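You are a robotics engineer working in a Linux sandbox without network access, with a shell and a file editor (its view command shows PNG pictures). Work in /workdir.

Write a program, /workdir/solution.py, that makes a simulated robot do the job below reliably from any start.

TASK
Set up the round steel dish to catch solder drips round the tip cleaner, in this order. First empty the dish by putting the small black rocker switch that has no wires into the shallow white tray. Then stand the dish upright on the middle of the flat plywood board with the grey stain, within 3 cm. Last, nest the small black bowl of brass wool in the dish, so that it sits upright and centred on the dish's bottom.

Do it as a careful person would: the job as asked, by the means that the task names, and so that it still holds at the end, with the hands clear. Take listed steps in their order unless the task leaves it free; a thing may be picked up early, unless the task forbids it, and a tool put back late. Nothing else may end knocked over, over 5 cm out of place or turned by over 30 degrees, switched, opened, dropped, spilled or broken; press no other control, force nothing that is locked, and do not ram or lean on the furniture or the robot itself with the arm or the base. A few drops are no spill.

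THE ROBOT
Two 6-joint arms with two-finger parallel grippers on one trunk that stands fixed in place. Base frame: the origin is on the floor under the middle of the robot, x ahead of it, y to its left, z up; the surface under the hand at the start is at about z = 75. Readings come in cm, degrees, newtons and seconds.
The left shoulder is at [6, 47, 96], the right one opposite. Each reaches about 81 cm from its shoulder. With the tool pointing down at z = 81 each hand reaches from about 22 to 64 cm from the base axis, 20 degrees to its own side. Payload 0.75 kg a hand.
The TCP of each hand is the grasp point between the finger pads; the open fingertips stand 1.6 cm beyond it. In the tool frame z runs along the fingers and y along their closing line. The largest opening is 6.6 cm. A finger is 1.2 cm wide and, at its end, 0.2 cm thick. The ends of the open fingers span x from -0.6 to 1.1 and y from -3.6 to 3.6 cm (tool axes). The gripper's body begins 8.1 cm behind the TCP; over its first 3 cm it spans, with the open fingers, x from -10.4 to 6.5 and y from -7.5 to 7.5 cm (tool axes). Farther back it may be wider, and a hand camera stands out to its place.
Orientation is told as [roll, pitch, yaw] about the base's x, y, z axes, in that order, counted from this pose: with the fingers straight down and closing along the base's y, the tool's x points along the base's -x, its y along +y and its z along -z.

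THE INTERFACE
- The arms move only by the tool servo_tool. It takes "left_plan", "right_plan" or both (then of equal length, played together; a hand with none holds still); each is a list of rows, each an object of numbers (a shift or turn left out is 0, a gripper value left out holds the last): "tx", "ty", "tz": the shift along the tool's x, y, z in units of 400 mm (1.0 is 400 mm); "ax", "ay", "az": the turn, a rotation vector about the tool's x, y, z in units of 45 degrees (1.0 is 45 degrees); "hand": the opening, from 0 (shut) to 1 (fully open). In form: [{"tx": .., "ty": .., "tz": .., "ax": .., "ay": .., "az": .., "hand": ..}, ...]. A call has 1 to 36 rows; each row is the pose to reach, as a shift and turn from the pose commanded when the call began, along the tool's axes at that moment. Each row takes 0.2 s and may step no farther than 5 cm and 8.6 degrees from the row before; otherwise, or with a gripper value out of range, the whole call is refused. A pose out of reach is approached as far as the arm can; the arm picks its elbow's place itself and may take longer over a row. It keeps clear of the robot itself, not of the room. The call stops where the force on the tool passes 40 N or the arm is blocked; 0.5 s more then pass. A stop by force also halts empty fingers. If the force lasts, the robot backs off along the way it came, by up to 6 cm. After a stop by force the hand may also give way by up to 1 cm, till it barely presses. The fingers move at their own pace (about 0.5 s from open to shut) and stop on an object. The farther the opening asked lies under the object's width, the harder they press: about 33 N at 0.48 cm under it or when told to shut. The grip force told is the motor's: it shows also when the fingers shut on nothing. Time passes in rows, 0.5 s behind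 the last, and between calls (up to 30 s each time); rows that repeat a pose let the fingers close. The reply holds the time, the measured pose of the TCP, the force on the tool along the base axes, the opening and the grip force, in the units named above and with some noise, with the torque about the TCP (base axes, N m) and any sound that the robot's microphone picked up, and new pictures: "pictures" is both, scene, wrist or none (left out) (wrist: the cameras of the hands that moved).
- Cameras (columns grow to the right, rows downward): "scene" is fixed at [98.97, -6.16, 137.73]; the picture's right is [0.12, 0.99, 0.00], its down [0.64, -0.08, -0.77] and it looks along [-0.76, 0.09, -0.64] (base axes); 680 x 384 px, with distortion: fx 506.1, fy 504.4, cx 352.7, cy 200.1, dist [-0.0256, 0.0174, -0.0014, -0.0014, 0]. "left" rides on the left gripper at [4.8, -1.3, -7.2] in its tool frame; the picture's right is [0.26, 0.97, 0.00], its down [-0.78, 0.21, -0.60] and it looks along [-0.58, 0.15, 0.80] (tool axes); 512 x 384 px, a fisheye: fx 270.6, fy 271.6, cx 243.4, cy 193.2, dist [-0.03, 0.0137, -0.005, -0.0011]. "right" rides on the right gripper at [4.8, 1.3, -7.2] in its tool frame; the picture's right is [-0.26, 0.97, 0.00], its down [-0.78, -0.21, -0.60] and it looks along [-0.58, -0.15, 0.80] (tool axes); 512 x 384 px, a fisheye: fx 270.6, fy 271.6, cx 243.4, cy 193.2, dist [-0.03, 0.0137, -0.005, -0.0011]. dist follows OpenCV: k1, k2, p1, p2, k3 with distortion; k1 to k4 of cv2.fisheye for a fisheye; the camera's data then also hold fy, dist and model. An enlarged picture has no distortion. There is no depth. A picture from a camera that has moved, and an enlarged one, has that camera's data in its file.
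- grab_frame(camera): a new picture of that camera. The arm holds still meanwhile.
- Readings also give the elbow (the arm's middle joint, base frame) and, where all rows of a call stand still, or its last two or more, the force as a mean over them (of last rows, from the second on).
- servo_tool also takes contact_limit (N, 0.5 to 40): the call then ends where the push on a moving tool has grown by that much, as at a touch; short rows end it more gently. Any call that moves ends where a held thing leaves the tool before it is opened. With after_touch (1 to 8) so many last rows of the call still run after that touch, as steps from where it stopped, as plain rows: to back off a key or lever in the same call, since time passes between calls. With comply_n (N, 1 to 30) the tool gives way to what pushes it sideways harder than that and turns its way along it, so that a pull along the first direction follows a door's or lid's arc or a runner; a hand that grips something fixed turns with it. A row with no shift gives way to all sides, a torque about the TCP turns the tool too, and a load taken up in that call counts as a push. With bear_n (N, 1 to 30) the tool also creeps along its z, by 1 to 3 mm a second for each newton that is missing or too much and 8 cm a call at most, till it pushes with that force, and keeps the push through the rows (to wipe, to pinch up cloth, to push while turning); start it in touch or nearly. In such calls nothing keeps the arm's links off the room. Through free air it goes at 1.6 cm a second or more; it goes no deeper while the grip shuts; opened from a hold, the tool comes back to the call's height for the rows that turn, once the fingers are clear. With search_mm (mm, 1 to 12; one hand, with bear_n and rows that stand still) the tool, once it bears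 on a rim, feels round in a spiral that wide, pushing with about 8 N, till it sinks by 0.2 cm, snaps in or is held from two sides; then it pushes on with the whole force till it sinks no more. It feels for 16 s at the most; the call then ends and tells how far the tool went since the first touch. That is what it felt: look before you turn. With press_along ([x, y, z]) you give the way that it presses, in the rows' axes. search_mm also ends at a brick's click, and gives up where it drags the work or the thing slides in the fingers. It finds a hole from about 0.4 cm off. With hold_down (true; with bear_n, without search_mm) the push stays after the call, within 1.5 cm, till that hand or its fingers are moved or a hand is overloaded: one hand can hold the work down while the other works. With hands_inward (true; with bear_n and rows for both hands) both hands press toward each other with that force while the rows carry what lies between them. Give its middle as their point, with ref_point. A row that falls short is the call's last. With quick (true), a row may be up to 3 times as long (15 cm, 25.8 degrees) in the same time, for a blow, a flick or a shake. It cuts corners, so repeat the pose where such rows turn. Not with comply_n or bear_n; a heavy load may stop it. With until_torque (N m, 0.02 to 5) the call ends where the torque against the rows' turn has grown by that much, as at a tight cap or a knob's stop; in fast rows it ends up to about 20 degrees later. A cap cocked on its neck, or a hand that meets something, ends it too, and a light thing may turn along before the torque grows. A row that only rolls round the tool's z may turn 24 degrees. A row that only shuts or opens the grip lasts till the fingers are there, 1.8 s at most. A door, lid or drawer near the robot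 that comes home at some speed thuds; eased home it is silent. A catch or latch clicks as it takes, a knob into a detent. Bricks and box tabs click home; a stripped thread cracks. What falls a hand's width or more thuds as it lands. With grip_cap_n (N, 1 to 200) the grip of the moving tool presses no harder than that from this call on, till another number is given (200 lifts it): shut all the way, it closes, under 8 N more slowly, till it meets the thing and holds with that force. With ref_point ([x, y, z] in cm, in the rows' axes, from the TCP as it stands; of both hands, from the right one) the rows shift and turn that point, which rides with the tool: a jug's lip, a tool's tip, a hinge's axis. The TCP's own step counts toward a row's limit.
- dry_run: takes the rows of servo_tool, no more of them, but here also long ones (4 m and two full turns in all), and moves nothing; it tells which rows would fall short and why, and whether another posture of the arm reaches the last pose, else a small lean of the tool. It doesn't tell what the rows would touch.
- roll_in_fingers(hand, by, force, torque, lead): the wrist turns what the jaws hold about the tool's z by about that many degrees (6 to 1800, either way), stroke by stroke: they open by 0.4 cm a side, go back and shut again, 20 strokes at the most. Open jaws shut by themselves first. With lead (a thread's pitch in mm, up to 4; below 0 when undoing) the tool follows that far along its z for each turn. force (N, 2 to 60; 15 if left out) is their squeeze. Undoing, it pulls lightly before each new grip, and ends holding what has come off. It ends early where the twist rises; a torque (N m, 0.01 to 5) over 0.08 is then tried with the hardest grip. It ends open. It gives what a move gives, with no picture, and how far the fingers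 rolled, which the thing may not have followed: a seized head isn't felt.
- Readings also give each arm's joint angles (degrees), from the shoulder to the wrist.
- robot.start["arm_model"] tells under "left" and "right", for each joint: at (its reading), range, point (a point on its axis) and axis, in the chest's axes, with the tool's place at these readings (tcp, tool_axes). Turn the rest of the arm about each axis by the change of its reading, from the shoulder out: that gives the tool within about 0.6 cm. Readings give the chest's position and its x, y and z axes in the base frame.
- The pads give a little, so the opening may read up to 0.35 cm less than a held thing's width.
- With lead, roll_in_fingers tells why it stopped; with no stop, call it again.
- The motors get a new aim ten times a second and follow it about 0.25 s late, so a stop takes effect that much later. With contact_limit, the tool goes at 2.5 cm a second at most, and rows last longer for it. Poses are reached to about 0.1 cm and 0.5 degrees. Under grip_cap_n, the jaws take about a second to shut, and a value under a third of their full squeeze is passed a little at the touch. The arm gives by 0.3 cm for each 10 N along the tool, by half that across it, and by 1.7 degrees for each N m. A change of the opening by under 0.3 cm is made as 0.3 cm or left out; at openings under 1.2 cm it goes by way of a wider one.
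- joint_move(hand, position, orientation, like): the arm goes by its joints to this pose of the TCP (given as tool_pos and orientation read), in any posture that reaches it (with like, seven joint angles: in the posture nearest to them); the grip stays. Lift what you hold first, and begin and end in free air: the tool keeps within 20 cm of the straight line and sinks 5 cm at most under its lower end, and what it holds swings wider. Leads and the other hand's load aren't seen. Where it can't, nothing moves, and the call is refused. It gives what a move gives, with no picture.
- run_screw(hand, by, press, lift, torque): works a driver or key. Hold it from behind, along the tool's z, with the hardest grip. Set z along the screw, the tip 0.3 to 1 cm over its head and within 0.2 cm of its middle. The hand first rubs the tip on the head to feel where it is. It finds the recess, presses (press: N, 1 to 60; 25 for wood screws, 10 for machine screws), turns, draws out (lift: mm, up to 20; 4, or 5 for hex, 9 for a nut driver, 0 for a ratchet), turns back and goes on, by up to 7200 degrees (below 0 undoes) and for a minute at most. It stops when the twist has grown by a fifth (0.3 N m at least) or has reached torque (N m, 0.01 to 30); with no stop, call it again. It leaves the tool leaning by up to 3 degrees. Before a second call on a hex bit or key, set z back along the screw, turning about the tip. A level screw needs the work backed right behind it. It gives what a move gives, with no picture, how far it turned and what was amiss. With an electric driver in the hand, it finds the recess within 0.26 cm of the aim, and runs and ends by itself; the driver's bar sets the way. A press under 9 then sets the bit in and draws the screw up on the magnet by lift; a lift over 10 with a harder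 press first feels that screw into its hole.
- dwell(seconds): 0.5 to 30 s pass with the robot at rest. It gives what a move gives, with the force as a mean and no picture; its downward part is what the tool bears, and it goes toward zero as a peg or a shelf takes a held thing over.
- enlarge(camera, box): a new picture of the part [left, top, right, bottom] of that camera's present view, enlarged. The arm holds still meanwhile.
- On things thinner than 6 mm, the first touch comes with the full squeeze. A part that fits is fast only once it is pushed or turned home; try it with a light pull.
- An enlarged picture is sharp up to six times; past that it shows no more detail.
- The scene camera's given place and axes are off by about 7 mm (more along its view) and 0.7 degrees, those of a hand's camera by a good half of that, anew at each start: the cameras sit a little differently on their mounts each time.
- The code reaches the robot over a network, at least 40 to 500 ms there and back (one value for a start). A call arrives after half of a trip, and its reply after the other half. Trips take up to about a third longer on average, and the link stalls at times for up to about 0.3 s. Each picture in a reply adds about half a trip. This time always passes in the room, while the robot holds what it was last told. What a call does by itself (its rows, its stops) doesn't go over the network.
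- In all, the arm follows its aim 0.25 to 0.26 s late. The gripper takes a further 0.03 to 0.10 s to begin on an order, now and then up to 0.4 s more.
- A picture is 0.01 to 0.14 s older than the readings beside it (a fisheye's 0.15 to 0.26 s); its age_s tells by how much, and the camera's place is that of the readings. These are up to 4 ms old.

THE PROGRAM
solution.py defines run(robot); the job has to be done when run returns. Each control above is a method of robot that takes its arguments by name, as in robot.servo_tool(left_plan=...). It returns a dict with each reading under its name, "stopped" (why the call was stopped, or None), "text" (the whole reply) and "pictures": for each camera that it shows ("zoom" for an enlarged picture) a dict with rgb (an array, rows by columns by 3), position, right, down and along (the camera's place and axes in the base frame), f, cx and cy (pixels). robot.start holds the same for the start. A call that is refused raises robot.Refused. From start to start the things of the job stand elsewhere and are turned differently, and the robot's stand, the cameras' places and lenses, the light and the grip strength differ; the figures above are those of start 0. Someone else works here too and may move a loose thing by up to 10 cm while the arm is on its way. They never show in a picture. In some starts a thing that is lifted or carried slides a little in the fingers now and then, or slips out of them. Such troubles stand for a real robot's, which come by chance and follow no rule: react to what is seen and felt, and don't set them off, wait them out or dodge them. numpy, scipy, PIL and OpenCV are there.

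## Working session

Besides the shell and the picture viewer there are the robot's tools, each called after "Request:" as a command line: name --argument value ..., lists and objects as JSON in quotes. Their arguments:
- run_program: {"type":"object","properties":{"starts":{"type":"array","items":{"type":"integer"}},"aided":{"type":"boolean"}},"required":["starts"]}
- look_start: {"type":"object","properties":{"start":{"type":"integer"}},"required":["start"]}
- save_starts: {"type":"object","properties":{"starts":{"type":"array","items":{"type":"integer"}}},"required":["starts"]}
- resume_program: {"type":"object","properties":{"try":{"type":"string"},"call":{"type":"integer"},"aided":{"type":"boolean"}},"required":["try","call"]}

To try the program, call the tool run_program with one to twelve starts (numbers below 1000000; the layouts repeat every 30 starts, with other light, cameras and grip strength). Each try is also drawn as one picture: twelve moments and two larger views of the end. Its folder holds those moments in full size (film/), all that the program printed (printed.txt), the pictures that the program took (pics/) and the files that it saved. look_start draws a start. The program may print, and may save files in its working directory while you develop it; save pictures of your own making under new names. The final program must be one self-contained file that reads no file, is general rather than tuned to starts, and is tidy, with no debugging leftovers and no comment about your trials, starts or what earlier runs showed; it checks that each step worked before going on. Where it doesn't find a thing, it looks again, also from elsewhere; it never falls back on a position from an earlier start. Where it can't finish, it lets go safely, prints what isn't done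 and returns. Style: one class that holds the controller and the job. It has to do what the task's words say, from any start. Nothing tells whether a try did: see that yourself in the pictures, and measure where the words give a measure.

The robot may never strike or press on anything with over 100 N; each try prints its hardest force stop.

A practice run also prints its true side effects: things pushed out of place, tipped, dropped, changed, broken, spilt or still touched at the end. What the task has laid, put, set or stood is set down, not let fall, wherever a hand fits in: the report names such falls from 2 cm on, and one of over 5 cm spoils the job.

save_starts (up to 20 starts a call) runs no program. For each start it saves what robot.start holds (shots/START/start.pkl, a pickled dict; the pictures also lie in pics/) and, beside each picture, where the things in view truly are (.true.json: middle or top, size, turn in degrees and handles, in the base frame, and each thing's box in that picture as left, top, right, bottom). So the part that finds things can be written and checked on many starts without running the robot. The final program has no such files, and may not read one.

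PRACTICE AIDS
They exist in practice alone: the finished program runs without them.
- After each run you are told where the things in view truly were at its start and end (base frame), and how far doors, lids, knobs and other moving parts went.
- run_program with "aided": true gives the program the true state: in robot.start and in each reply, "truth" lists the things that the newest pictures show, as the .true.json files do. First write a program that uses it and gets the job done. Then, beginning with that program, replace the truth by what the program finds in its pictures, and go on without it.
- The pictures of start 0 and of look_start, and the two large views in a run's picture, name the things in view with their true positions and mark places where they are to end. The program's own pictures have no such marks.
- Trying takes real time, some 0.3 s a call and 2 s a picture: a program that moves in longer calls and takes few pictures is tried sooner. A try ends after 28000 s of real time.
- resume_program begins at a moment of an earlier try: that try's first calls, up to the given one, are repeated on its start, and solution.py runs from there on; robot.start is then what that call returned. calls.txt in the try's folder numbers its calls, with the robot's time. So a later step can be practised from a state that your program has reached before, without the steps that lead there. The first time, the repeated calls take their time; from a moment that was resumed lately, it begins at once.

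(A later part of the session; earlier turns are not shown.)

Request:
run_program --starts '[0,1]' --aided true

```text
start 0: the program ran to its end; ended at 494 s after 264 calls; force stops 0; side effects: none; picture: runs/012_start0/film.png
truly, at the start (base frame, cm): spare rocker switch middle [53.0, 5.0, 76.5], turned -90.0 degrees; sleeve tray top [34.6, 21.7, 75.4], turned -86.0 degrees; steel dish middle [53.0, 5.0, 77.0], turned -90.0 degrees; plywood offcut middle [30.8, -11.1, 75.9], turned -89.0 degrees; brass wool tip cleaner middle [53.5, -13.8, 76.4], turned -64.0 degrees; sleeve tray middle [34.6, 21.7, 75.8], turned -86.0 degrees; spare switch rocker middle [53.0, 5.0, 77.6], turned to -8.0 degrees (shut -8.0, open 8.0); wooden stick middle [31.0, 36.0, 75.2], turned -76.0 degrees; tape measure middle [66.0, 8.0, 78.3], turned -80.0 degrees; sponge middle [66.0, -14.0, 76.6]; wax tin middle [66.0, -3.0, 76.0], turned -90.0 degrees
truly, at the end (base frame, cm): spare rocker switch middle [33.9, 21.5, 76.5], turned -117.0 degrees; sleeve tray top [33.9, 21.5, 75.4], turned -86.0 degrees; steel dish middle [30.7, -11.6, 78.8], turned -109.0 degrees; plywood offcut middle [30.8, -11.1, 75.9], turned -89.0 degrees; brass wool tip cleaner middle [30.7, -11.5, 78.6], turned -52.0 degrees; spare switch rocker middle [33.9, 21.5, 77.6], turned to -8.0 degrees (shut -8.0, open 8.0); wooden stick middle [31.0, 36.0, 75.2], turned -76.0 degrees; sleeve tray middle [33.9, 21.5, 75.8], turned -86.0 degrees; pliers handle middle [36.8, 49.0, 75.5], turned to 41.0 degrees (shut 0.0, open 44.0); flat-nose pliers middle [37.4, 55.1, 75.6], turned -90.0 degrees; soldering iron rest middle [55.0, 43.0, 77.7], turned -86.0 degrees; wired switch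 rocker middle [24.2, 62.1, 76.5], turned to -8.0 degrees (shut -8.0, open 8.0); hinged desk lid middle [45.0, -53.0, 72.9], turned to -0.0 degrees (shut 0.0, open 80.0); wired rocker switch middle [24.8, 62.8, 75.9], turned -36.0 degrees; switch wire middle [28.5, 65.6, 75.5]
truly, parts that move: spare switch rocker turns from -8 (shut) to 8 (open) degrees: -8 at the start, -8 to -8 on the way, -8 at the end; pliers handle turns from 0 (shut) to 44 (open) degrees: 41 at the start, 41 to 41 on the way, 41 at the end; wired switch rocker turns from -8 (shut) to 8 (open) degrees: -8 at the start, -8 to -8 on the way, -8 at the end; hinged desk lid turns from 0 (shut) to 80 (open) degrees: -0 at the start, -0 to -0 on the way, -0 at the end
ight [ 26. -30. 102.] lean 0 err [-0.    0.46  0.12  0.81 -0.15 -0.01] q [ 40. -18. 116.   2.  81.  -1.] F [10.4, 9.8, 1.4] w 6.61
  [246|92] see scene dish None 0.68/1.00
  [247|92] move right [ 27.73 -15.37  92.03] lean 3 err [ 0.15 -0.29 -0.14 -0.84  0.27 -0.23] q [ 54.   8. 107.   1.  62.  -1.] F [-6.7, -10.5, 1.1] w 6.61
  [248|93] see right dish True 0.95/0.85 [ 30.47 -11.33  76.91] tilt 0 off [-0.23  0.27  0.16] true tilt 0
  [249|94] see scene bowl None 0.49/1.00 0.47/1.00 0.54/1.00 0.47/1.00 0.54/1.00
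  [250|94] move right [ 26. -30. 102.] lean 0 err [-0.06  0.39 -0.01  0.86 -0.36  0.4 ] q [ 40. -18. 117.   2.  81.  -1.] F [9.4, 8.9, 2.4] w 6.61
  [251|95] see scene bowl None 0.46/1.00 0.46/1.00 0.53/1.00 0.46/1.00 0.53/1.00
  [252|95] move right [ 26.29 -15.61  92.03] lean 3 err [ 0.05 -0.44 -0.08 -0.9   0.16 -0.23] q [ 56.   6. 110.   1.  62.  -1.] F [-6.0, -10.9, 1.0] w 6.61
  [253|96] see right bowl False 0.36/1.00 0.32/1.00 0.58/1.00 0.39/0.71 0.54/0.72
  [254|96] move right [ 26. -30. 102.] lean 0 err [ 0.07  0.35  0.1   0.94 -0.16 -0.  ] q [ 39. -18. 116.   2.  81.  -1.] F [6.9, 6.4, -2.3] w 6.61
  [255|96] move left [26.33 -4.77 92.33] lean 10 err [ 0.18  0.17  0.07  0.82 -0.18  0.52] q [68. 36. 63.  1. 70.  2.] F [-8.0, 21.9, -3.4] w 6.61
  [256|97] see left bowl None 0.47/1.00 0.25/1.00 0.19/1.00 0.25/1.00 0.19/1.00
  [257|97] move left [ 26.  30. 102.] lean 0 err [ 0.04 -0.15  0.08 -0.96  0.47 -0.45] q [ 40. -18. 116.   3.  80.   0.] F [9.1, -9.2, 1.6] w 6.61
  [258|98] see scene bowl None 0.60/1.00 0.56/1.00 0.62/1.00 0.56/1.00 0.62/1.00
  [259|98] move left [41.86  5.76 92.18] lean 8 err [-0.1   0.25 -0.    0.99  0.37  0.22] q [49. 36. 63.  1. 72.  2.] F [-10.7, 13.0, -1.2] w 6.61
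  [260|99] see left bowl False 0.28/0.75 0.61/1.00 0.58/1.00 0.61/1.00 0.58/1.00
  [261|99] move left [ 26.  30. 102.] lean 0 err [ 0.13 -0.34  0.01 -1.05 -0.8  -0.17] q [ 40. -18. 116.   2.  79.   1.] F [9.0, -9.7, 1.9] w 6.61
  [262|99] move right [41.5 -4.4 92.3] lean 10 err [ 0.05 -0.15 -0.09 -0.83  0.24 -0.05] q [49. 36. 63.  1. 72. -1.] F [-13.7, -16.6, -2.3] w 6.61
  [263|100] see right bowl None 0.00/0.00 0.46/1.00 0.43/1.00
Stopped: I can't find the bowl
  [264|100] move right [ 26. -30. 102.] lean 0 err [-0.01  0.18  0.07  1.   -0.23  0.4 ] q [ 39. -18. 117.   2.  81.  -2.] F [9.0, 9.7, 2.3] w 6.61
switch to tray: done
dish to board: done
bowl to dish: NOT done
TRUE dish-board 0.51 bowl-dish 0.10 switch-tray 0.00 tilts [0, 0, 0] calls 264 pics 101

start 1: the program ran to its end; ended at 348 s after 184 calls; force stops 0; side effects: none; picture: runs/012_start1/film.png
truly, at the start (base frame, cm): spare rocker switch middle [53.0, 10.0, 76.5], turned -90.0 degrees; sleeve tray top [36.1, 26.7, 75.4], turned -158.0 degrees; steel dish middle [53.0, 10.0, 77.0], turned -90.0 degrees; plywood offcut middle [38.0, -1.0, 75.9], turned -90.0 degrees; brass wool tip cleaner middle [54.9, -8.7, 76.4], turned -85.0 degrees; sleeve tray middle [36.1, 26.7, 75.8], turned -158.0 degrees; spare switch rocker middle [53.0, 10.0, 77.6], turned to -8.0 degrees (shut -8.0, open 8.0); wooden stick middle [31.0, 41.0, 75.2], turned -76.0 degrees; sponge middle [66.0, -9.0, 76.6]; wax tin middle [66.0, 2.0, 76.0], turned -90.0 degrees
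truly, at the end (base frame, cm): spare rocker switch middle [37.9, 25.2, 76.4], turned -153.0 degrees; sleeve tray top [35.7, 26.4, 75.4], turned -158.0 degrees; steel dish middle [38.4, -1.7, 78.8], turned -104.0 degrees; plywood offcut middle [38.0, -1.0, 75.9], turned -90.0 degrees; brass wool tip cleaner middle [38.6, -1.4, 78.6], turned -70.0 degrees; sleeve tray middle [35.7, 26.4, 75.8], turned -158.0 degrees; spare switch rocker middle [38.4, 24.2, 76.6], turned to -8.0 degrees (shut -8.0, open 8.0); wooden stick middle [31.0, 41.0, 75.2], turned -76.0 degrees; pliers handle middle [36.8, 54.0, 75.5], turned to 41.0 degrees (shut 0.0, open 44.0); hinged desk lid middle [45.0, -48.0, 72.9], turned to -0.0 degrees (shut 0.0, open 80.0); flat-nose pliers middle [37.4, 60.1, 75.6], turned -90.0 degrees; soldering iron rest middle [55.0, 47.9, 77.7], turned -86.0 degrees
truly, parts that move: spare switch rocker turns from -8 (shut) to 8 (open) degrees: -8 at the start, -8 to -8 on the way, -8 at the end; pliers handle turns from 0 (shut) to 44 (open) degrees: 41 at the start, 41 to 41 on the way, 41 at the end; hinged desk lid turns from 0 (shut) to 80 (open) degrees: -0 at the start, -0 to -0 on the way, -0 at the end; wired switch rocker turns from -8 (shut) to 8 (open) degrees: -8 at the start, -8 to -8 on the way, -8 at the end; lid stay tube turns from -5 (shut) to 60 (open) degrees: -0.1 at the start, -0.1 to -0.1 on the way, -0.1 at the end
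] F [-7.3, -14.7, 2.3] w 6.59
  [167|55] see right board True 0.76/0.73 [38.32 -1.1  75.  ] tilt 0 off [ 0.32 -0.1   0.  ] true tilt 0
  [167|55] see right dish True 1.00/0.89 [38.56 -1.84 76.9 ] tilt 0 off [ 0.16 -0.14  0.15] true tilt 0
  [167|55] see right bowl False 0.25/1.00 0.44/1.00 0.44/1.00 0.44/1.00 0.44/1.00
  [168|56] see scene dish True 1.00/1.00 [38.93 -1.71 76.9 ] tilt 0 off [ 0.53 -0.01  0.15] true tilt 0
  [169|57] see scene bowl None 0.54/1.00 0.49/1.00 0.53/1.00 0.49/1.00 0.53/1.00
  [170|57] move right [ 26. -30. 102.] lean 0 err [ 0.11  0.27  0.36  0.96 -0.6  -0.1 ] q [ 40. -18. 116.   2.  82.   3.] F [9.4, 10.6, 2.6] w 6.59
  [171|58] see scene bowl None 0.53/1.00 0.50/1.00 0.57/1.00 0.50/1.00 0.57/1.00
  [172|58] move right [35.06 -5.91 92.03] lean 3 err [-0.12 -0.21 -0.11 -0.92  0.18 -0.08] q [54. 30. 74.  1. 75.  3.] F [-13.0, -18.4, -3.1] w 6.59
  [173|59] see right bowl False 0.31/1.00 0.39/1.00 0.54/1.00 0.39/1.00 0.54/1.00
  [174|59] move right [ 26. -30. 102.] lean 0 err [0.19 0.17 0.28 0.88 0.15 0.49] q [ 39. -17. 116.   2.  82.   2.] F [10.8, 10.5, 2.9] w 6.59
  [175|59] move left [35.12  2.38 92.04] lean 4 err [ 0.22  0.07 -0.28  0.7   0.5   0.37] q [58. 37. 63. -2. 78.  3.] F [-11.4, 18.8, -2.8] w 6.59
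  [176|60] see left bowl False 0.36/1.00 0.39/1.00 0.51/1.00 0.39/1.00 0.51/1.00
  [177|60] move left [ 26.  30. 102.] lean 0 err [-0.12 -0.09  0.49 -0.65 -0.55 -0.36] q [ 42. -18. 116.  -2.  82.   3.] F [9.2, -8.6, 2.4] w 6.59
  [178|61] see scene bowl None 0.62/1.00 0.56/1.00 0.64/1.00 0.56/1.00 0.64/1.00
  [179|61] move left [41.86  5.76 92.18] lean 8 err [-0.07  0.01 -0.42  0.79  0.76  0.11] q [50. 36. 63. -2. 74.  3.] F [-14.5, 17.3, -2.8] w 6.59
  [180|62] see left bowl False 0.30/0.88 0.38/0.85 0.53/0.83 0.38/0.85 0.53/0.83
  [181|62] move left [ 26.  30. 102.] lean 0 err [ 0.22 -0.07  0.39 -0.9  -0.87 -0.04] q [ 41. -18. 116.  -2.  81.   2.] F [8.7, -9.1, 2.8] w 6.59
  [182|62] move right [41.5 -4.4 92.3] lean 10 err [ 0.04 -0.19 -0.15 -0.91  0.29 -0.2 ] q [50. 36. 63.  1. 72.  3.] F [-15.6, -19.8, -3.9] w 6.59
  [183|63] see right bowl False 0.30/0.79 0.39/1.00 0.46/1.00 0.38/1.00 0.36/1.00
Stopped: I can't find the bowl
  [184|63] move right [ 26. -30. 102.] lean 0 err [ 0.    0.36  0.16  1.16 -0.69  0.22] q [ 40. -18. 116.   2.  81.   3.] F [10.5, 9.7, 3.3] w 6.59
switch to tray: done
dish to board: done
bowl to dish: NOT done
TRUE dish-board 0.81 bowl-dish 0.36 switch-tray 2.51 tilts [0, 0, 82] calls 184 pics 64
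```

```bash
cd /workdir && ls && wc -l src/*.py && cat src/a_head.py src/b_arm.py src/c_move.py
```

```text
__pycache__
pics
runs
shots
solution.py
src
src_old1
start0
tools
view
  158 src/a_head.py
   57 src/b_arm.py
  109 src/c_move.py
   94 src/d_cam.py
  171 src/e_find.py
  137 src/f_bench.py
  217 src/g_job.py
   70 src/z_dev.py
 1013 total
"""Set up the steel dish to catch solder drips round the tip cleaner.

The switch goes from the dish into the tray, the dish onto the middle of the
board, and the bowl of brass wool into the dish.

Lengths are in cm and angles in degrees. A pose is a 4 x 4 matrix in the base
frame; the pose of a thing is that of the middle of its underside.
"""
from types import SimpleNamespace

import cv2
import numpy as np
from scipy.optimize import least_squares
from scipy.spatial.transform import Rotation

HANDS = ("left", "right")
OTHER = {"left": "right", "right": "left"}
SIDE = {"left": 1, "right": -1}
JOINTS = [0, 1, 3, 4, 5, 6]
UP = np.array([0.0, 0.0, 1.0])
TABLE = 75.0
OPEN = 6.6
HAND = 20.0
BENCH = np.array([46.0, 1.0, TABLE])

# What goes onto or into what, in this order.
STEPS = {"switch": "tray", "dish": "board", "bowl": "dish"}

# size: the radius or half sides. top, near, floor: the heights of the top edge, of
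# the edge that bounds the thing on the camera's side and of its bearing face.
# taper: how much narrower it gets for each cm down. look: how it differs from the
# wooden table. level: the least of that measure just inside its outline.
THINGS = {
    "board": SimpleNamespace(size=(11.0, 7.5), top=1.8, near=1.8, floor=1.8, taper=0.0,
                             look="light", level=0.8),
    "tray": SimpleNamespace(size=(5.5, 4.25), top=1.5, near=1.3, floor=0.4, taper=0.3,
                            look="grey", level=0.3),
    "dish": SimpleNamespace(size=(5.47,), top=4.1, near=4.1, floor=0.4, taper=0.19,
                            look="grey", level=0.1),
    "bowl": SimpleNamespace(size=(3.0,), top=2.8, near=0.0, floor=2.8, taper=0.0,
                            look="dark", level=-0.6),
    "switch": SimpleNamespace(size=(1.16,), top=2.0, near=0.7, floor=2.0, taper=0.18,
                              look="dark", level=-0.45),
}

# The opening that goes round each thing, the force that holds it, and the
# openings that show it to be held.
GRIPS = {
    "switch": SimpleNamespace(opening=3.2, force=12, held=(1.2, 2.7)),
    "dish": SimpleNamespace(opening=2.6, force=200, held=(0.06, 1.2)),
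    "bowl": SimpleNamespace(opening=OPEN, force=20, held=(5.2, 6.4)),
}
CONTRAST = 0.12

# How far off centre the dish and the bowl may stand.
CENTRED = {"dish": 1.8, "bowl": 0.55}

# A place that both hands reach, the cost of setting a thing down there on its
# way, and the cost from which on a pose can't be taken.
BETWEEN = np.array([41.0, 0.0, TABLE])
DETOUR = 6.0
HOPELESS = 16.0

# What each hand looks at to calibrate, how far short of it, and with what roll.
STATIONS = {
    "left": [("tray", 6, 0), ("board", 26, -35), ("dish", 6, 35), ("dish", 30, 0), ("bowl", 6, -20)],
    "right": [("board", 22, 0), ("bowl", 6, 35), ("dish", 32, -35), ("dish", 6, 0), ("board", 6, 20)],
}

# How far the joints' zeros and the scene camera's pose may be off.
JOINT_DOUBT = np.array([1.2, 0.4, 0.4, 3.0, 1.0, 3.0])
SCENE_DOUBT = np.array([1.0, 1.0, 1.0, 0.7, 0.7, 0.7])

# Friction holds each joint this far behind its aim. The shoulder's lag grows with
# its angle: the table gives angles, and the lag there while it falls and rises.
LAG = np.array([0.1, 0.0, 0.15, 0.12, 0.17, 0.15])
SHOULDER_LAG = ([-10, 19, 40, 60], [-0.9, -1.2, -2.2, -2.4], [0.8, 0.8, 0.3, 0.25])

# The point between the pads that grips, in the tool's frame.
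PADS = np.array([0.25, 0.0, 0.7])

# The open finger on the tool's +y side: the edges that the hand's camera sees,
# and corners that enclose its blade and its root.
FINGER_EDGES = [
    ((1.587, 5.049, -1.989), (0.890, 3.700, 1.352), 14),
    ((0.601, 3.300, 1.692), (0.101, 3.300, 1.698), 5),
    ((-0.245, 3.326, 1.414), (-1.788, 3.738, -2.996), 16),
]
FINGER_TIP = [(-0.15, 3.3, 1.7), (0.85, 3.3, 1.7), (0.85, 3.55, 1.7), (-0.15, 3.55, 1.7)]
FINGER_MIDDLE = [(-1.8, 3.75, -3.0), (-1.8, 5.45, -3.0), (2.0, 4.0, -3.0), (1.85, 5.45, -3.0)]
FINGER_ROOT = [(2.2, 4.2, -4.4), (2.2, 6.6, -4.4), (-1.8, 4.4, -7.5), (-1.8, 7.2, -7.5)]

# The gripper's body and its camera, as the middles and half sides of boxes.
BODY = [((0, 0, -9.0), (3.0, 7.5, 2.0)), ((-2, 0, -11.0), (8.5, 3.0, 4.0))]
CORNERS = np.array(np.meshgrid([-1, 1], [-1, 1], [-1, 1])).reshape(3, -1).T


def frame(shift=(0, 0, 0), turn=(0, 0, 0)):
    """The pose with this place and this rotation vector."""
    pose = np.eye(4)
    pose[:3, :3] = cv2.Rodrigues(np.radians(np.array(turn, float)))[0]
    pose[:3, 3] = shift
    return pose


def nudged(pose, change):
    """The pose shifted, and turned about its own place, along the base axes."""
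    result = frame(turn=change[3:]) @ pose
    result[:3, 3] = pose[:3, 3] + change[:3]
    return result


def difference(pose, start):
    """The change that nudges start into pose."""
    turn = Rotation.from_matrix(pose[:3, :3] @ start[:3, :3].T).as_rotvec(degrees=True)
    return np.r_[pose[:3, 3] - start[:3, 3], turn]


def apply(pose, points):
    return np.asarray(points, float) @ pose[:3, :3].T + pose[:3, 3]


def pointing(point, heading, lean, roll=0.0):
    """The tool's pose with the fingers down, leaning towards heading."""
    return frame(point, heading * UP) @ frame(turn=(0, 180 - lean, 0)) @ frame(turn=roll * UP)


def tilt(pose):
    return np.degrees(np.arccos(np.clip(pose[2, 2], -1, 1)))


def filled(corners):
    """Points spread through the convex body with these corners."""
    first, second = np.triu_indices(len(corners), 1)
    shares = np.linspace(0, 1, 7)[:, None, None]
    return (corners[first] * shares + corners[second] * (1 - shares)).reshape(-1, 3)


def sample(image, pixels):
    pixels = np.clip(pixels, -1e4, 1e4).astype(np.float32)
    return cv2.remap(image, pixels, None, cv2.INTER_LINEAR)


class DripCatcher:
    """Controller and job."""

    def __init__(self, robot):
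        self.robot = robot
        self.reading = robot.start
        self.arms = {hand: self.read_arm(hand) for hand in HANDS}
        self.way = {hand: np.zeros(6) for hand in HANDS}
        self.aim = {hand: self.told_pose(hand) for hand in HANDS}
        self.mount = {hand: np.eye(4) for hand in HANDS}
        self.error = {camera: np.zeros(6) for camera in HANDS + ("scene",)}
        self.place = {}
        self.held = {}
        self.done = set()

    # ------------------------------------------------------------ arm model

    def read_arm(self, hand):
        model = self.robot.start["arm_model"][hand]
        chest = np.array(self.robot.start["chest position"])
        axes = np.array(model["axis"])[JOINTS]
        tool = frame(chest + model["tcp"])
        tool[:3, :3] = Rotation.from_matrix(np.array(model["tool_axes"]).T).as_matrix()
        return SimpleNamespace(
            at=np.array(model["at"])[JOINTS], limits=np.array(model["range"])[JOINTS],
            axes=axes / np.linalg.norm(axes, axis=1, keepdims=True),
            points=np.array(model["point"])[JOINTS] + chest, tool=tool)

    def angles(self, hand):
        return np.array(self.reading[hand + "_joint angles"])[JOINTS]

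    def forward(self, hand, angles):
        """The tool's pose at these joint angles, and the joints' axes and places."""
        arm, link, axes, points = self.arms[hand], np.eye(4), [], []
        for axis, point, angle in zip(arm.axes, arm.points, angles - arm.at):
            axes.append(link[:3, :3] @ axis)
            points.append(apply(link, point))
            joint = frame(turn=axis * angle)
            joint[:3, 3] = point - joint[:3, :3] @ point
            link = link @ joint
        return link @ arm.tool, np.array(axes), np.array(points)

    def inverse(self, hand, goal, angles):
        """The joint angles near the given ones that bring the tool closest to goal."""
        for _ in range(30):
            pose, axes, points = self.forward(hand, angles)
            jacobian = np.c_[np.radians(np.cross(axes, pose[:3, 3] - points)), axes]
            step = np.linalg.solve(jacobian @ jacobian.T + 1e-4 * np.eye(6),
                                   jacobian @ difference(goal, pose))
            angles = angles + step * min(1.0, 20.0 / max(np.abs(step).max(), 1e-9))
            angles[2] = max(angles[2], 12.0)
            if np.abs(step).max() < 0.005:
                break
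        return angles

    def told_pose(self, hand):
        pose = frame(self.reading[hand + "_tool_pos"])
        turn = Rotation.from_euler("xyz", self.reading[hand + "_orientation"], degrees=True)
        pose[:3, :3] = turn.as_matrix() @ np.diag([-1.0, 1.0, -1.0])
        return pose

    def correction(self, hand, angles, error):
        """What takes a told pose to the true one if the joint readings are off by error."""
        true, told = self.forward(hand, angles + error)[0], self.forward(hand, angles)[0]
        return true @ np.linalg.inv(told)

    def tool(self, hand):
        return self.correction(hand, self.angles(hand), self.error[hand]) @ self.told_pose(hand)

    def opening(self, hand):
        return self.reading[hand + "_grip_width"]

    # --------------------------------------------------------------- motion

    @staticmethod
    def lag(angles, way):
        """How far the joints trail their aims after moving this way (1 up, -1 down)."""
        falling, rising = (np.interp(angles[1], SHOULDER_LAG[0], lags) for lags in SHOULDER_LAG[1:])
        lag = LAG * way
        lag[1] = np.interp(way[1], [-1, 1], [falling, rising])
        return lag

    def follow(self, hand, poses):
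        """Run the tool through these poses, leading each joint by its lag. False if stopped."""
        error, angles, way, aims = self.error[hand], self.angles(hand), self.way[hand], [self.aim[hand]]
        offset = difference(aims[0], self.forward(hand, angles + self.lag(angles, way))[0])
        for pose in poses:
            step = self.inverse(hand, pose, angles + error) - error - angles
            step[np.abs(step) < np.where(step * way > 0, 0.02, 0.1)] = 0
            angles, way = angles + step, np.where(step == 0, way, np.sign(step))
            aim = nudged(self.forward(hand, angles + self.lag(angles, way))[0], offset)
            last, stride = aims[-1], difference(aim, aims[-1])
            count = int(max(np.linalg.norm(stride[:3]) / 4, np.linalg.norm(stride[3:]) / 7)) + 1
            aims += [nudged(last, stride * (part + 1) / count) for part in range(count)]
        self.way[hand] = way
        return self.send(hand, aims[1:])

    def send(self, hand, aims):
        for first in range(0, len(aims), 36):
            origin, rows = np.linalg.inv(self.aim[hand]), []
            for aim in aims[first:first + 36]:
                values = difference(origin @ aim, np.eye(4)) / [40, 40, 40, 45, 45, 45]
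                rows.append(dict(zip(("tx", "ty", "tz", "ax", "ay", "az"), values.tolist())))
            self.reading, self.aim[hand] = self.robot.servo_tool(**{hand + "_plan": rows}), aim
            if self.reading["stopped"]:
                self.aim[hand], self.way[hand] = self.told_pose(hand), np.zeros(6)
                return False
        return True

    def line(self, hand, goal, pace):
        """Poses from here to goal that start and end gently, at most pace (cm) apart."""
        start = self.tool(hand)
        change = difference(goal, start)
        length = max(np.linalg.norm(change[:3]), np.linalg.norm(change[3:]) / 2.5)
        share = np.linspace(0, 1, int(1.5 * length / pace) + 3)[1:]
        return [nudged(start, change * s * s * (3 - 2 * s)) for s in share]

    def trim(self, hand, goal, depth=0.2):
        """Close in on goal by swinging the wrist alone, which moves most finely."""
        for _ in range(6):
            tool = self.tool(hand)
            x, y, z = apply(np.linalg.inv(tool), goal[:3, 3])
            if np.hypot(x, y) < 0.1 and abs(z) < depth:
                return True
            swing = frame(-HAND * UP, np.degrees([-y, x, 0]) / HAND) @ frame(HAND * UP)
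            pose = tool @ swing if abs(z) < depth and np.hypot(x, y) < 0.6 else goal
            if np.linalg.norm([x, y, z]) > 1.5 or not self.follow(hand, [pose] * 2):
                return False
        return np.linalg.norm(self.tool(hand)[:3, 3] - goal[:3, 3]) < 2 * depth

    def move(self, hand, goal, pace=2.0):
        return self.follow(hand, self.line(hand, goal, pace))

    def grip(self, hand, width, force=200):
        rows = [{"hand": width / OPEN}] * 2
        self.reading = self.robot.servo_tool(**{hand + "_plan": rows}, grip_cap_n=force)

    def strain(self, hand, pose):
        """How awkward a pose is for an arm: about 0 when easy, over 10 when out of reach."""
        arm = self.arms[hand]
        upper, fore, tool = np.linalg.norm(
            np.diff(np.vstack([arm.points[[1, 2, 4]], arm.tool[:3, 3]]), axis=0), axis=1)
        x, y, z = apply(pose, -tool * UP) - arm.points[1]
        span = np.linalg.norm([x, y, z])
        slope = np.arccos(min((span ** 2 + fore ** 2 - upper ** 2) / (2 * span * fore), 1.0))
        slope -= np.arcsin(z / span)
        heading = frame(turn=np.degrees(np.arctan2(y, x)) * UP)
        ahead, aside, above = (heading @ frame(turn=(0, np.degrees(slope), 0)))[:3, :3].T @ pose[:3, 2]
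        bend, twist = np.degrees([np.arccos(ahead), np.arctan2(aside, -above)])
        roll = np.degrees(np.arccos(np.clip(-heading[:3, 0] @ pose[:3, 0], -1, 1)))
        return (max(span - upper - fore + 3.3, 0) ** 2 * 2 + (max(22 - bend, 0) / 8) ** 2
                + (twist / 50) ** 2 + (roll / 150) ** 2 + (max(roll - 105, 0) / 10) ** 2)

    def heading(self, hand, point):
        x, y, _ = point - self.arms[hand].points[1]
        return np.degrees(np.arctan2(y, x))

    def withdraw(self, hand):
        """Draw the hand back along its fingers till it is above all things."""
        tool = self.tool(hand)
        if tool[2, 3] < TABLE + 10:
            self.move(hand, tool @ frame(UP * (TABLE + 11 - tool[2, 3]) / min(tool[2, 2], -0.6)), 0.8)

    def park(self, hand):
        """Take the hand out of the other's and the cameras' way."""
        self.withdraw(hand)
        point = np.array([26.0, SIDE[hand] * 30.0, TABLE + 27])
        if np.linalg.norm(self.tool(hand)[:3, 3] - point) > 3:
            self.move(hand, pointing(point, self.heading(hand, point), 0), 2.5)

    def look_at(self, hand, point, short=6, roll=0):
        """Take a picture of point from high up, with the wrist that much short of it."""
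        self.park(OTHER[hand])
        self.withdraw(hand)
        shoulder, heading = self.arms[hand].points[1], self.heading(hand, point)
        distance = np.linalg.norm((point - shoulder)[:2])
        out = np.clip(distance - short, 28, 52)
        lean = np.clip(np.degrees(np.arctan2(distance - 4 - out, 37)), 0, 28)
        wrist = apply(frame([*shoulder[:2], TABLE + 37], heading * UP), [out, 0, 0])
        self.move(hand, pointing(wrist, heading, lean, roll) @ frame(HAND * UP), 2.5)
        return self.look(hand)
```

```bash
cd /workdir && cat src/d_cam.py src/e_find.py
```

```text
    # -------------------------------------------------------------- cameras

    def make_view(self, camera, picture):
        """A picture with its camera's pose, its colour measures and its usable pixels."""
        told = frame(picture["position"])
        told[:3, :3] = Rotation.from_matrix(
            np.c_[picture["right"], picture["down"], picture["along"]]).as_matrix()
        view = SimpleNamespace(
            camera=camera, told=told, model=picture.get("model"), dist=picture.get("dist"),
            focal=np.array([picture["f"], picture.get("fy", picture["f"])]),
            centre=np.array([picture["cx"], picture["cy"]]),
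            angles=self.angles(camera) if camera in HANDS else None)
        view.pose = self.camera_pose(view, self.error[camera])

        red, green, blue = cv2.split(cv2.GaussianBlur(picture["rgb"].astype(np.float32), (0, 0), 0.8))
        wood = (red > 60) & (green < 0.92 * red) & (blue < 0.8 * green)
        wood = wood if wood.mean() > 0.01 else red > 0
        level, tint = np.median(red[wood]), np.median(blue[wood] / red[wood])
        red, grey = red / level, (blue - tint * red) / level
        view.looks = {"dark": -red, "grey": grey, "light": red - 2 * np.maximum(grey - 0.1, 0)}

        free = (picture["rgb"].max(axis=2) > 2).astype(np.uint8)
        free = cv2.morphologyEx(free, cv2.MORPH_CLOSE, np.ones((15, 15)))
        view.free = cv2.erode(free, np.ones((7, 7)), borderValue=0).astype(np.float32)
        return self.masked(view, self.robot_parts(camera))

    def masked(self, view, parts):
        """The view without the pixels that these convex point sets cover."""
        hidden = np.zeros(view.free.shape, np.uint8)
        for part in parts:
            if (apply(np.linalg.inv(view.pose), part)[:, 2] > -3).all():
                pixels = np.clip(self.project(view, part), -3000, 3000).astype(np.int32)
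                cv2.fillConvexPoly(hidden, cv2.convexHull(pixels), 1)
        free = view.free * (cv2.dilate(hidden, np.ones((7, 7))) == 0)
        return SimpleNamespace(**{**vars(view), "free": free})

    def camera_pose(self, view, error):
        if view.camera == "scene":
            return nudged(view.told, error)
        return self.correction(view.camera, view.angles, error) @ view.told @ self.mount[view.camera]

    @staticmethod
    def hand_parts(opening):
        """Convex point sets in the tool's frame: four for the fingers, then the body."""
        fingers = [np.add(FINGER_MIDDLE + end, [0, (opening - OPEN) / 2, 0]) * [1, side, 1]
                   for end in (FINGER_TIP, FINGER_ROOT) for side in (1, -1)]
        return [filled(part) for part in fingers + [CORNERS * half + middle for middle, half in BODY]]

    def robot_parts(self, camera):
        """Convex point sets that enclose what of the robot may block this camera."""
        if camera in HANDS:
            return [apply(self.tool(camera), part) for part in self.hand_parts(self.opening(camera))[:4]]
        parts = []
        for hand in HANDS:
            tool = self.tool(hand)
            joints = self.forward(hand, self.angles(hand) + self.error[hand])[2][[1, 2, 4]]
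            joints = np.vstack([joints, apply(tool, -12 * UP)])[:, None] + 3.5 * CORNERS
            parts += [apply(tool, part) for part in self.hand_parts(self.opening(hand))]
            parts += [np.vstack(link) for link in zip(joints, joints[1:])]
        return parts

    @staticmethod
    def project(view, points, pose=None):
        pose = view.pose if pose is None else pose
        x, y, z = np.moveaxis((points - pose[:3, 3]) @ pose[:3, :3], -1, 0)
        k = view.dist
        if view.model == "fisheye":
            radius = np.hypot(x, y) + 1e-9
            angle = np.arctan2(radius, z)
            bent = np.polyval([k[3], k[2], k[1], k[0], 1], np.minimum(angle, 1.3) ** 2)
            a, b = x * angle * bent / radius, y * angle * bent / radius
        else:
            a, b = x / np.maximum(z, 1e-3), y / np.maximum(z, 1e-3)
            if k is not None:
                r2 = a * a + b * b
                bent = 1 + r2 * (k[0] + r2 * (k[1] + r2 * k[4]))
                a, b = (a * bent + 2 * k[2] * a * b + k[3] * (r2 + 2 * a * a),
                        b * bent + 2 * k[3] * a * b + k[2] * (r2 + 2 * b * b))
        return np.stack([a, b], axis=-1) * view.focal + view.centre

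    def look(self, camera):
        return self.make_view(camera, self.robot.grab_frame(camera=camera)["pictures"][camera])

    def zoom(self, centre, reach):
        """The scene camera's enlarged view of what lies within reach of centre."""
        angle = np.radians(np.arange(0, 360, 15))
        ring = centre + reach * np.c_[np.cos(angle), np.sin(angle), 0 * angle]
        whole = self.make_view("scene", self.robot.start["pictures"]["scene"])
        pixels, size = self.project(whole, np.vstack([ring, ring + 4 * UP])), whole.free.shape[::-1]
        low = np.clip(pixels.min(axis=0), 0, np.subtract(size, 40))
        high = np.clip(pixels.max(axis=0), low + 39, size)
        reply = self.robot.enlarge(camera="scene", box=[int(value) for value in (*low, *high)])
        return self.make_view("scene", reply["pictures"]["zoom"])

    # ------------------------------------------------------- finding things

    @staticmethod
    def footprint(name):
        """Points round a thing's outline, and the outward direction at each."""
        size = THINGS[name].size
        if len(size) == 1:
            angle = np.radians(np.arange(0, 360, 5))
            outward = np.c_[np.cos(angle), np.sin(angle), 0 * angle]
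            return size[0] * outward, outward
        along = np.tile(np.linspace(-0.8, 0.8, 14), 4)[:, None]
        outward = np.repeat([[1.0, 0, 0], [0, 1, 0], [-1, 0, 0], [0, -1, 0]], 14, axis=0)
        return (outward + along * np.cross(UP, outward)) * [*size, 0], outward

    def body(self, name):
        """Points round a thing's top and underside."""
        thing, (points, outward) = THINGS[name], self.footprint(name)
        return np.vstack([points + thing.top * UP, points - thing.taper * thing.top * outward])

    def outline(self, view, name, pose):
        """The edge points of a thing that bound it in this view, and their tangents."""
        thing, (points, outward) = THINGS[name], self.footprint(name)
        far = points + thing.top * UP
        near = points - thing.taper * (thing.top - thing.near) * outward + thing.near * UP
        if len(thing.size) == 2:
            eye = apply(np.linalg.inv(pose), view.pose[:3, 3])
            facing = ((eye - points) * outward).sum(axis=1, keepdims=True) > 0
            return np.where(facing, near, far), np.cross(UP, outward)
        rings = np.vstack([far, near])
        pixels = self.project(view, apply(pose, rings)).astype(np.float32)
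        hull = cv2.convexHull(pixels, clockwise=True, returnPoints=False)[:, 0]
        hull = np.r_[hull, hull[0]]
        run = np.r_[0, np.cumsum(np.linalg.norm(np.diff(rings[hull], axis=0), axis=1))]
        stops = np.linspace(0, run[-1], 72, endpoint=False)
        points = np.column_stack([np.interp(stops, run, axis) for axis in rings[hull].T])
        return points, np.roll(points, -1, axis=0) - np.roll(points, 1, axis=0)

    def detect(self, view, name, centre, reach):
        """The standing pose within reach of centre whose outline the picture bears out best."""
        thing, cell = THINGS[name], 0.2
        rim, count = int(np.linalg.norm(thing.size) / cell) + 2, 2 * int(reach / cell) + 1
        steps = cell * np.arange(-(count // 2) - rim, count // 2 + rim + 1)
        x, y = np.meshgrid(centre[0] + steps, centre[1] + steps, indexing="ij")
        layers = []
        for height in (thing.top, thing.near):
            pixels = self.project(view, np.dstack([x, y, 0 * x + centre[2] + height]))
            plan = cv2.GaussianBlur(sample(view.looks[thing.look], pixels), (0, 0), 1.0)
            slope = np.array(np.gradient(-plan)) * (cv2.dilate(plan, np.ones((5, 5))) > thing.level)
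            free = cv2.erode(sample(view.free, pixels), np.ones((3, 3)))
            layers.append((slope * free / np.maximum(np.hypot(*slope), 0.25 * CONTRAST), free))
        maps = []
        for angle in np.radians(np.arange(0, 360, 5)):
            c, s = np.float32(np.cos(angle)), np.float32(np.sin(angle))
            far, near = (np.array([c * slope[0] + s * slope[1], free]) for slope, free in layers)
            maps.append(np.where((view.pose[0, 3] - x) * c + (view.pose[1, 3] - y) * s > 0, near, far))

        points, outward = self.footprint(name)
        best = (-1.0, frame(centre))
        for yaw in range(0, 180, 5) if len(thing.size) == 2 else [0]:
            cells = np.rint(apply(frame(turn=yaw * UP), points) / cell).astype(int) + rim
            ways = np.rint((np.degrees(np.arctan2(outward[:, 1], outward[:, 0])) + yaw) / 5).astype(int)
            total = sum(maps[way % 72][:, i:i + count, j:j + count] for (i, j, _), way in zip(cells, ways))
            score = total[0] / (np.maximum(total[1], 0.4 * len(points)) + 0.1 * len(points)) * 1.1
            i, j = np.unravel_index(score.argmax(), score.shape)
            if score[i, j] > best[0]:
                best = (score[i, j], frame([x[i + rim, 0], y[0, j + rim], centre[2]], yaw * UP))
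        return best

    def trace(self, view, look, pose, points, tangents, width):
        """The picture's edges within width (cm) of these outline points."""
        places = apply(pose, points)
        pixels = self.project(view, places)
        along = self.project(view, apply(pose, points + 0.01 * tangents)) - pixels
        across = along[:, ::-1] * [-1, 1] / np.linalg.norm(along, axis=1, keepdims=True)
        scale = view.focal[0] / np.linalg.norm(places.mean(axis=0) - view.pose[:3, 3])
        width = max(width * scale, 1.5)
        steps = np.arange(-width - 2, width + 2.01, 0.25)
        lines = pixels[:, None] + steps[:, None] * across[:, None]
        profile = sample(view.looks[look], lines)
        free = sample(view.free, lines) > 0.99
        fall = (profile[:, :-10] - profile[:, 10:]) * (free[:, :-10] & free[:, 10:])
        steps = steps[5:-5]
        peak = (np.minimum(fall, 4 * CONTRAST) + 0.1 * fall) * np.exp(-0.5 * (steps / width) ** 2)
        close = np.abs(steps - steps[peak.argmax(axis=1), None]) <= 2
        strength = (fall * close).max(axis=1)
        weight = np.maximum(fall * close - 0.6 * strength[:, None], 0) + 1e-9
        edges = pixels + across * (weight @ steps / weight.sum(axis=1))[:, None]
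        seen = free[:, len(steps) // 2 - 3:len(steps) // 2 + 14].all(axis=1)
        found = seen & (strength > 0.35 * CONTRAST)
        return SimpleNamespace(view=view, points=points[found], edges=edges[found], across=across[found],
                               seen=seen.mean(), share=1 / len(points), noise=0.3 + 0.015 * scale)

    def misfit(self, trace, pose, camera=None):
        pixels = self.project(trace.view, apply(pose, trace.points), camera)
        return ((pixels - trace.edges) * trace.across).sum(axis=1) / trace.noise

    def fit(self, views, look, outline, guess, doubt, widths=(0.6, 0.3, 0.15)):
        """Fit an outline to the views' edges; doubt tells how far guess may be off."""
        change = np.zeros(6)
        for width in widths:
            pose = nudged(guess, change)
            traces = [self.trace(view, look, pose, *outline(view, pose), width) for view in views]

            def residuals(change):
                pose = nudged(guess, change)
                edge = np.concatenate([self.misfit(trace, pose) for trace in traces])
                return np.r_[np.sign(edge) * np.sqrt(np.log1p(edge ** 2)), 2 * change / doubt]

            change = least_squares(residuals, change, method="lm", x_scale=doubt, ftol=1e-4).x
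        pose = nudged(guess, change)
        agreed = sum((np.abs(self.misfit(trace, pose)) < 2).sum() * trace.share for trace in traces)
        seen = sum(trace.seen for trace in traces)
        return SimpleNamespace(pose=pose, traces=traces, seen=seen, support=agreed / max(seen, 0.4))

    def fit_thing(self, views, name, guess, doubt, widths=(0.6, 0.3, 0.15)):
        return self.fit(views, THINGS[name].look, lambda view, pose: self.outline(view, name, pose),
                        guess, np.array(doubt, float), widths)

    def fit_mount(self, view):
        """Find how a hand's camera sits on its mount from the outline of the open fingers."""
        points, tangents = [], []
        for side in (1, -1):
            for start, end, count in FINGER_EDGES:
                line = np.linspace(start, end, count) + [0, (self.opening(view.camera) - OPEN) / 2, 0]
                points.append(line * [1, side, 1])
                tangents.append(np.gradient(line, axis=0) * [side, 1, side])
        to_camera = np.linalg.inv(view.pose) @ self.tool(view.camera)
        points, tangents = apply(to_camera, np.vstack(points)), np.vstack(tangents) @ to_camera[:3, :3].T
        bare = SimpleNamespace(**{**vars(view), "pose": np.eye(4), "free": np.ones_like(view.free)})

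        along = self.project(bare, points + 0.01 * tangents) - self.project(bare, points)
        across = 3 * along[:, ::-1] * [-1, 1] / np.linalg.norm(along, axis=1, keepdims=True)
        shifts = np.stack(np.meshgrid(*[np.linspace(-1, 1, 21)] * 3), axis=-1).reshape(-1, 1, 3)
        pixels, light = self.project(bare, points + shifts), np.log(0.07 - view.looks["dark"])
        score = (sample(light, pixels + across) - sample(light, pixels - across)).mean(axis=1)
        found = self.fit([bare], "dark", lambda *_: (points, tangents), frame(shifts[score.argmax(), 0]),
                         np.full(6, 0.4), widths=(0.3, 0.15, 0.1))
        if found.support > 0.6:
            self.mount[view.camera] = self.mount[view.camera] @ np.linalg.inv(found.pose)
            view.pose = self.camera_pose(view, self.error[view.camera])
        return found

    def calibrate(self, sightings):
        """Adjust the joints' zeros and the scene camera's pose till all sightings agree."""
        cameras = list(self.error)
        things = list({id(place): place for place, _ in sightings}.values())
        views = {id(trace.view): trace.view for _, trace in sightings}
        doubt = np.r_[JOINT_DOUBT, JOINT_DOUBT, SCENE_DOUBT, np.tile([5.0, 5.0, 20.0], len(things))]

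        def unpack(values):
            changes = values[18:].reshape(-1, 3)
            return (dict(zip(cameras, values[:18].reshape(3, 6))),
                    {id(p): nudged(p, np.r_[c[:2], 0, 0, 0, c[2]]) for p, c in zip(things, changes)})

        def residuals(values):
            errors, poses = unpack(values)
            eyes = {key: self.camera_pose(view, errors[view.camera]) for key, view in views.items()}
            edges = [self.misfit(trace, poses[id(place)], eyes[id(trace.view)])
                     for place, trace in sightings]
            return np.r_[np.concatenate(edges) / 3, values / doubt]

        values = np.r_[np.concatenate(list(self.error.values())), np.zeros(3 * len(things))]
        for loss, scale in (("soft_l1", 4.0), ("cauchy", 1.0)):
            result = least_squares(residuals, values, loss=loss, f_scale=scale, x_scale=doubt,
                                   ftol=1e-3, max_nfev=20)
            values = result.x
        self.error, poses = unpack(values)
        for place in things:
            place[:] = poses[id(place)]
        return result
```

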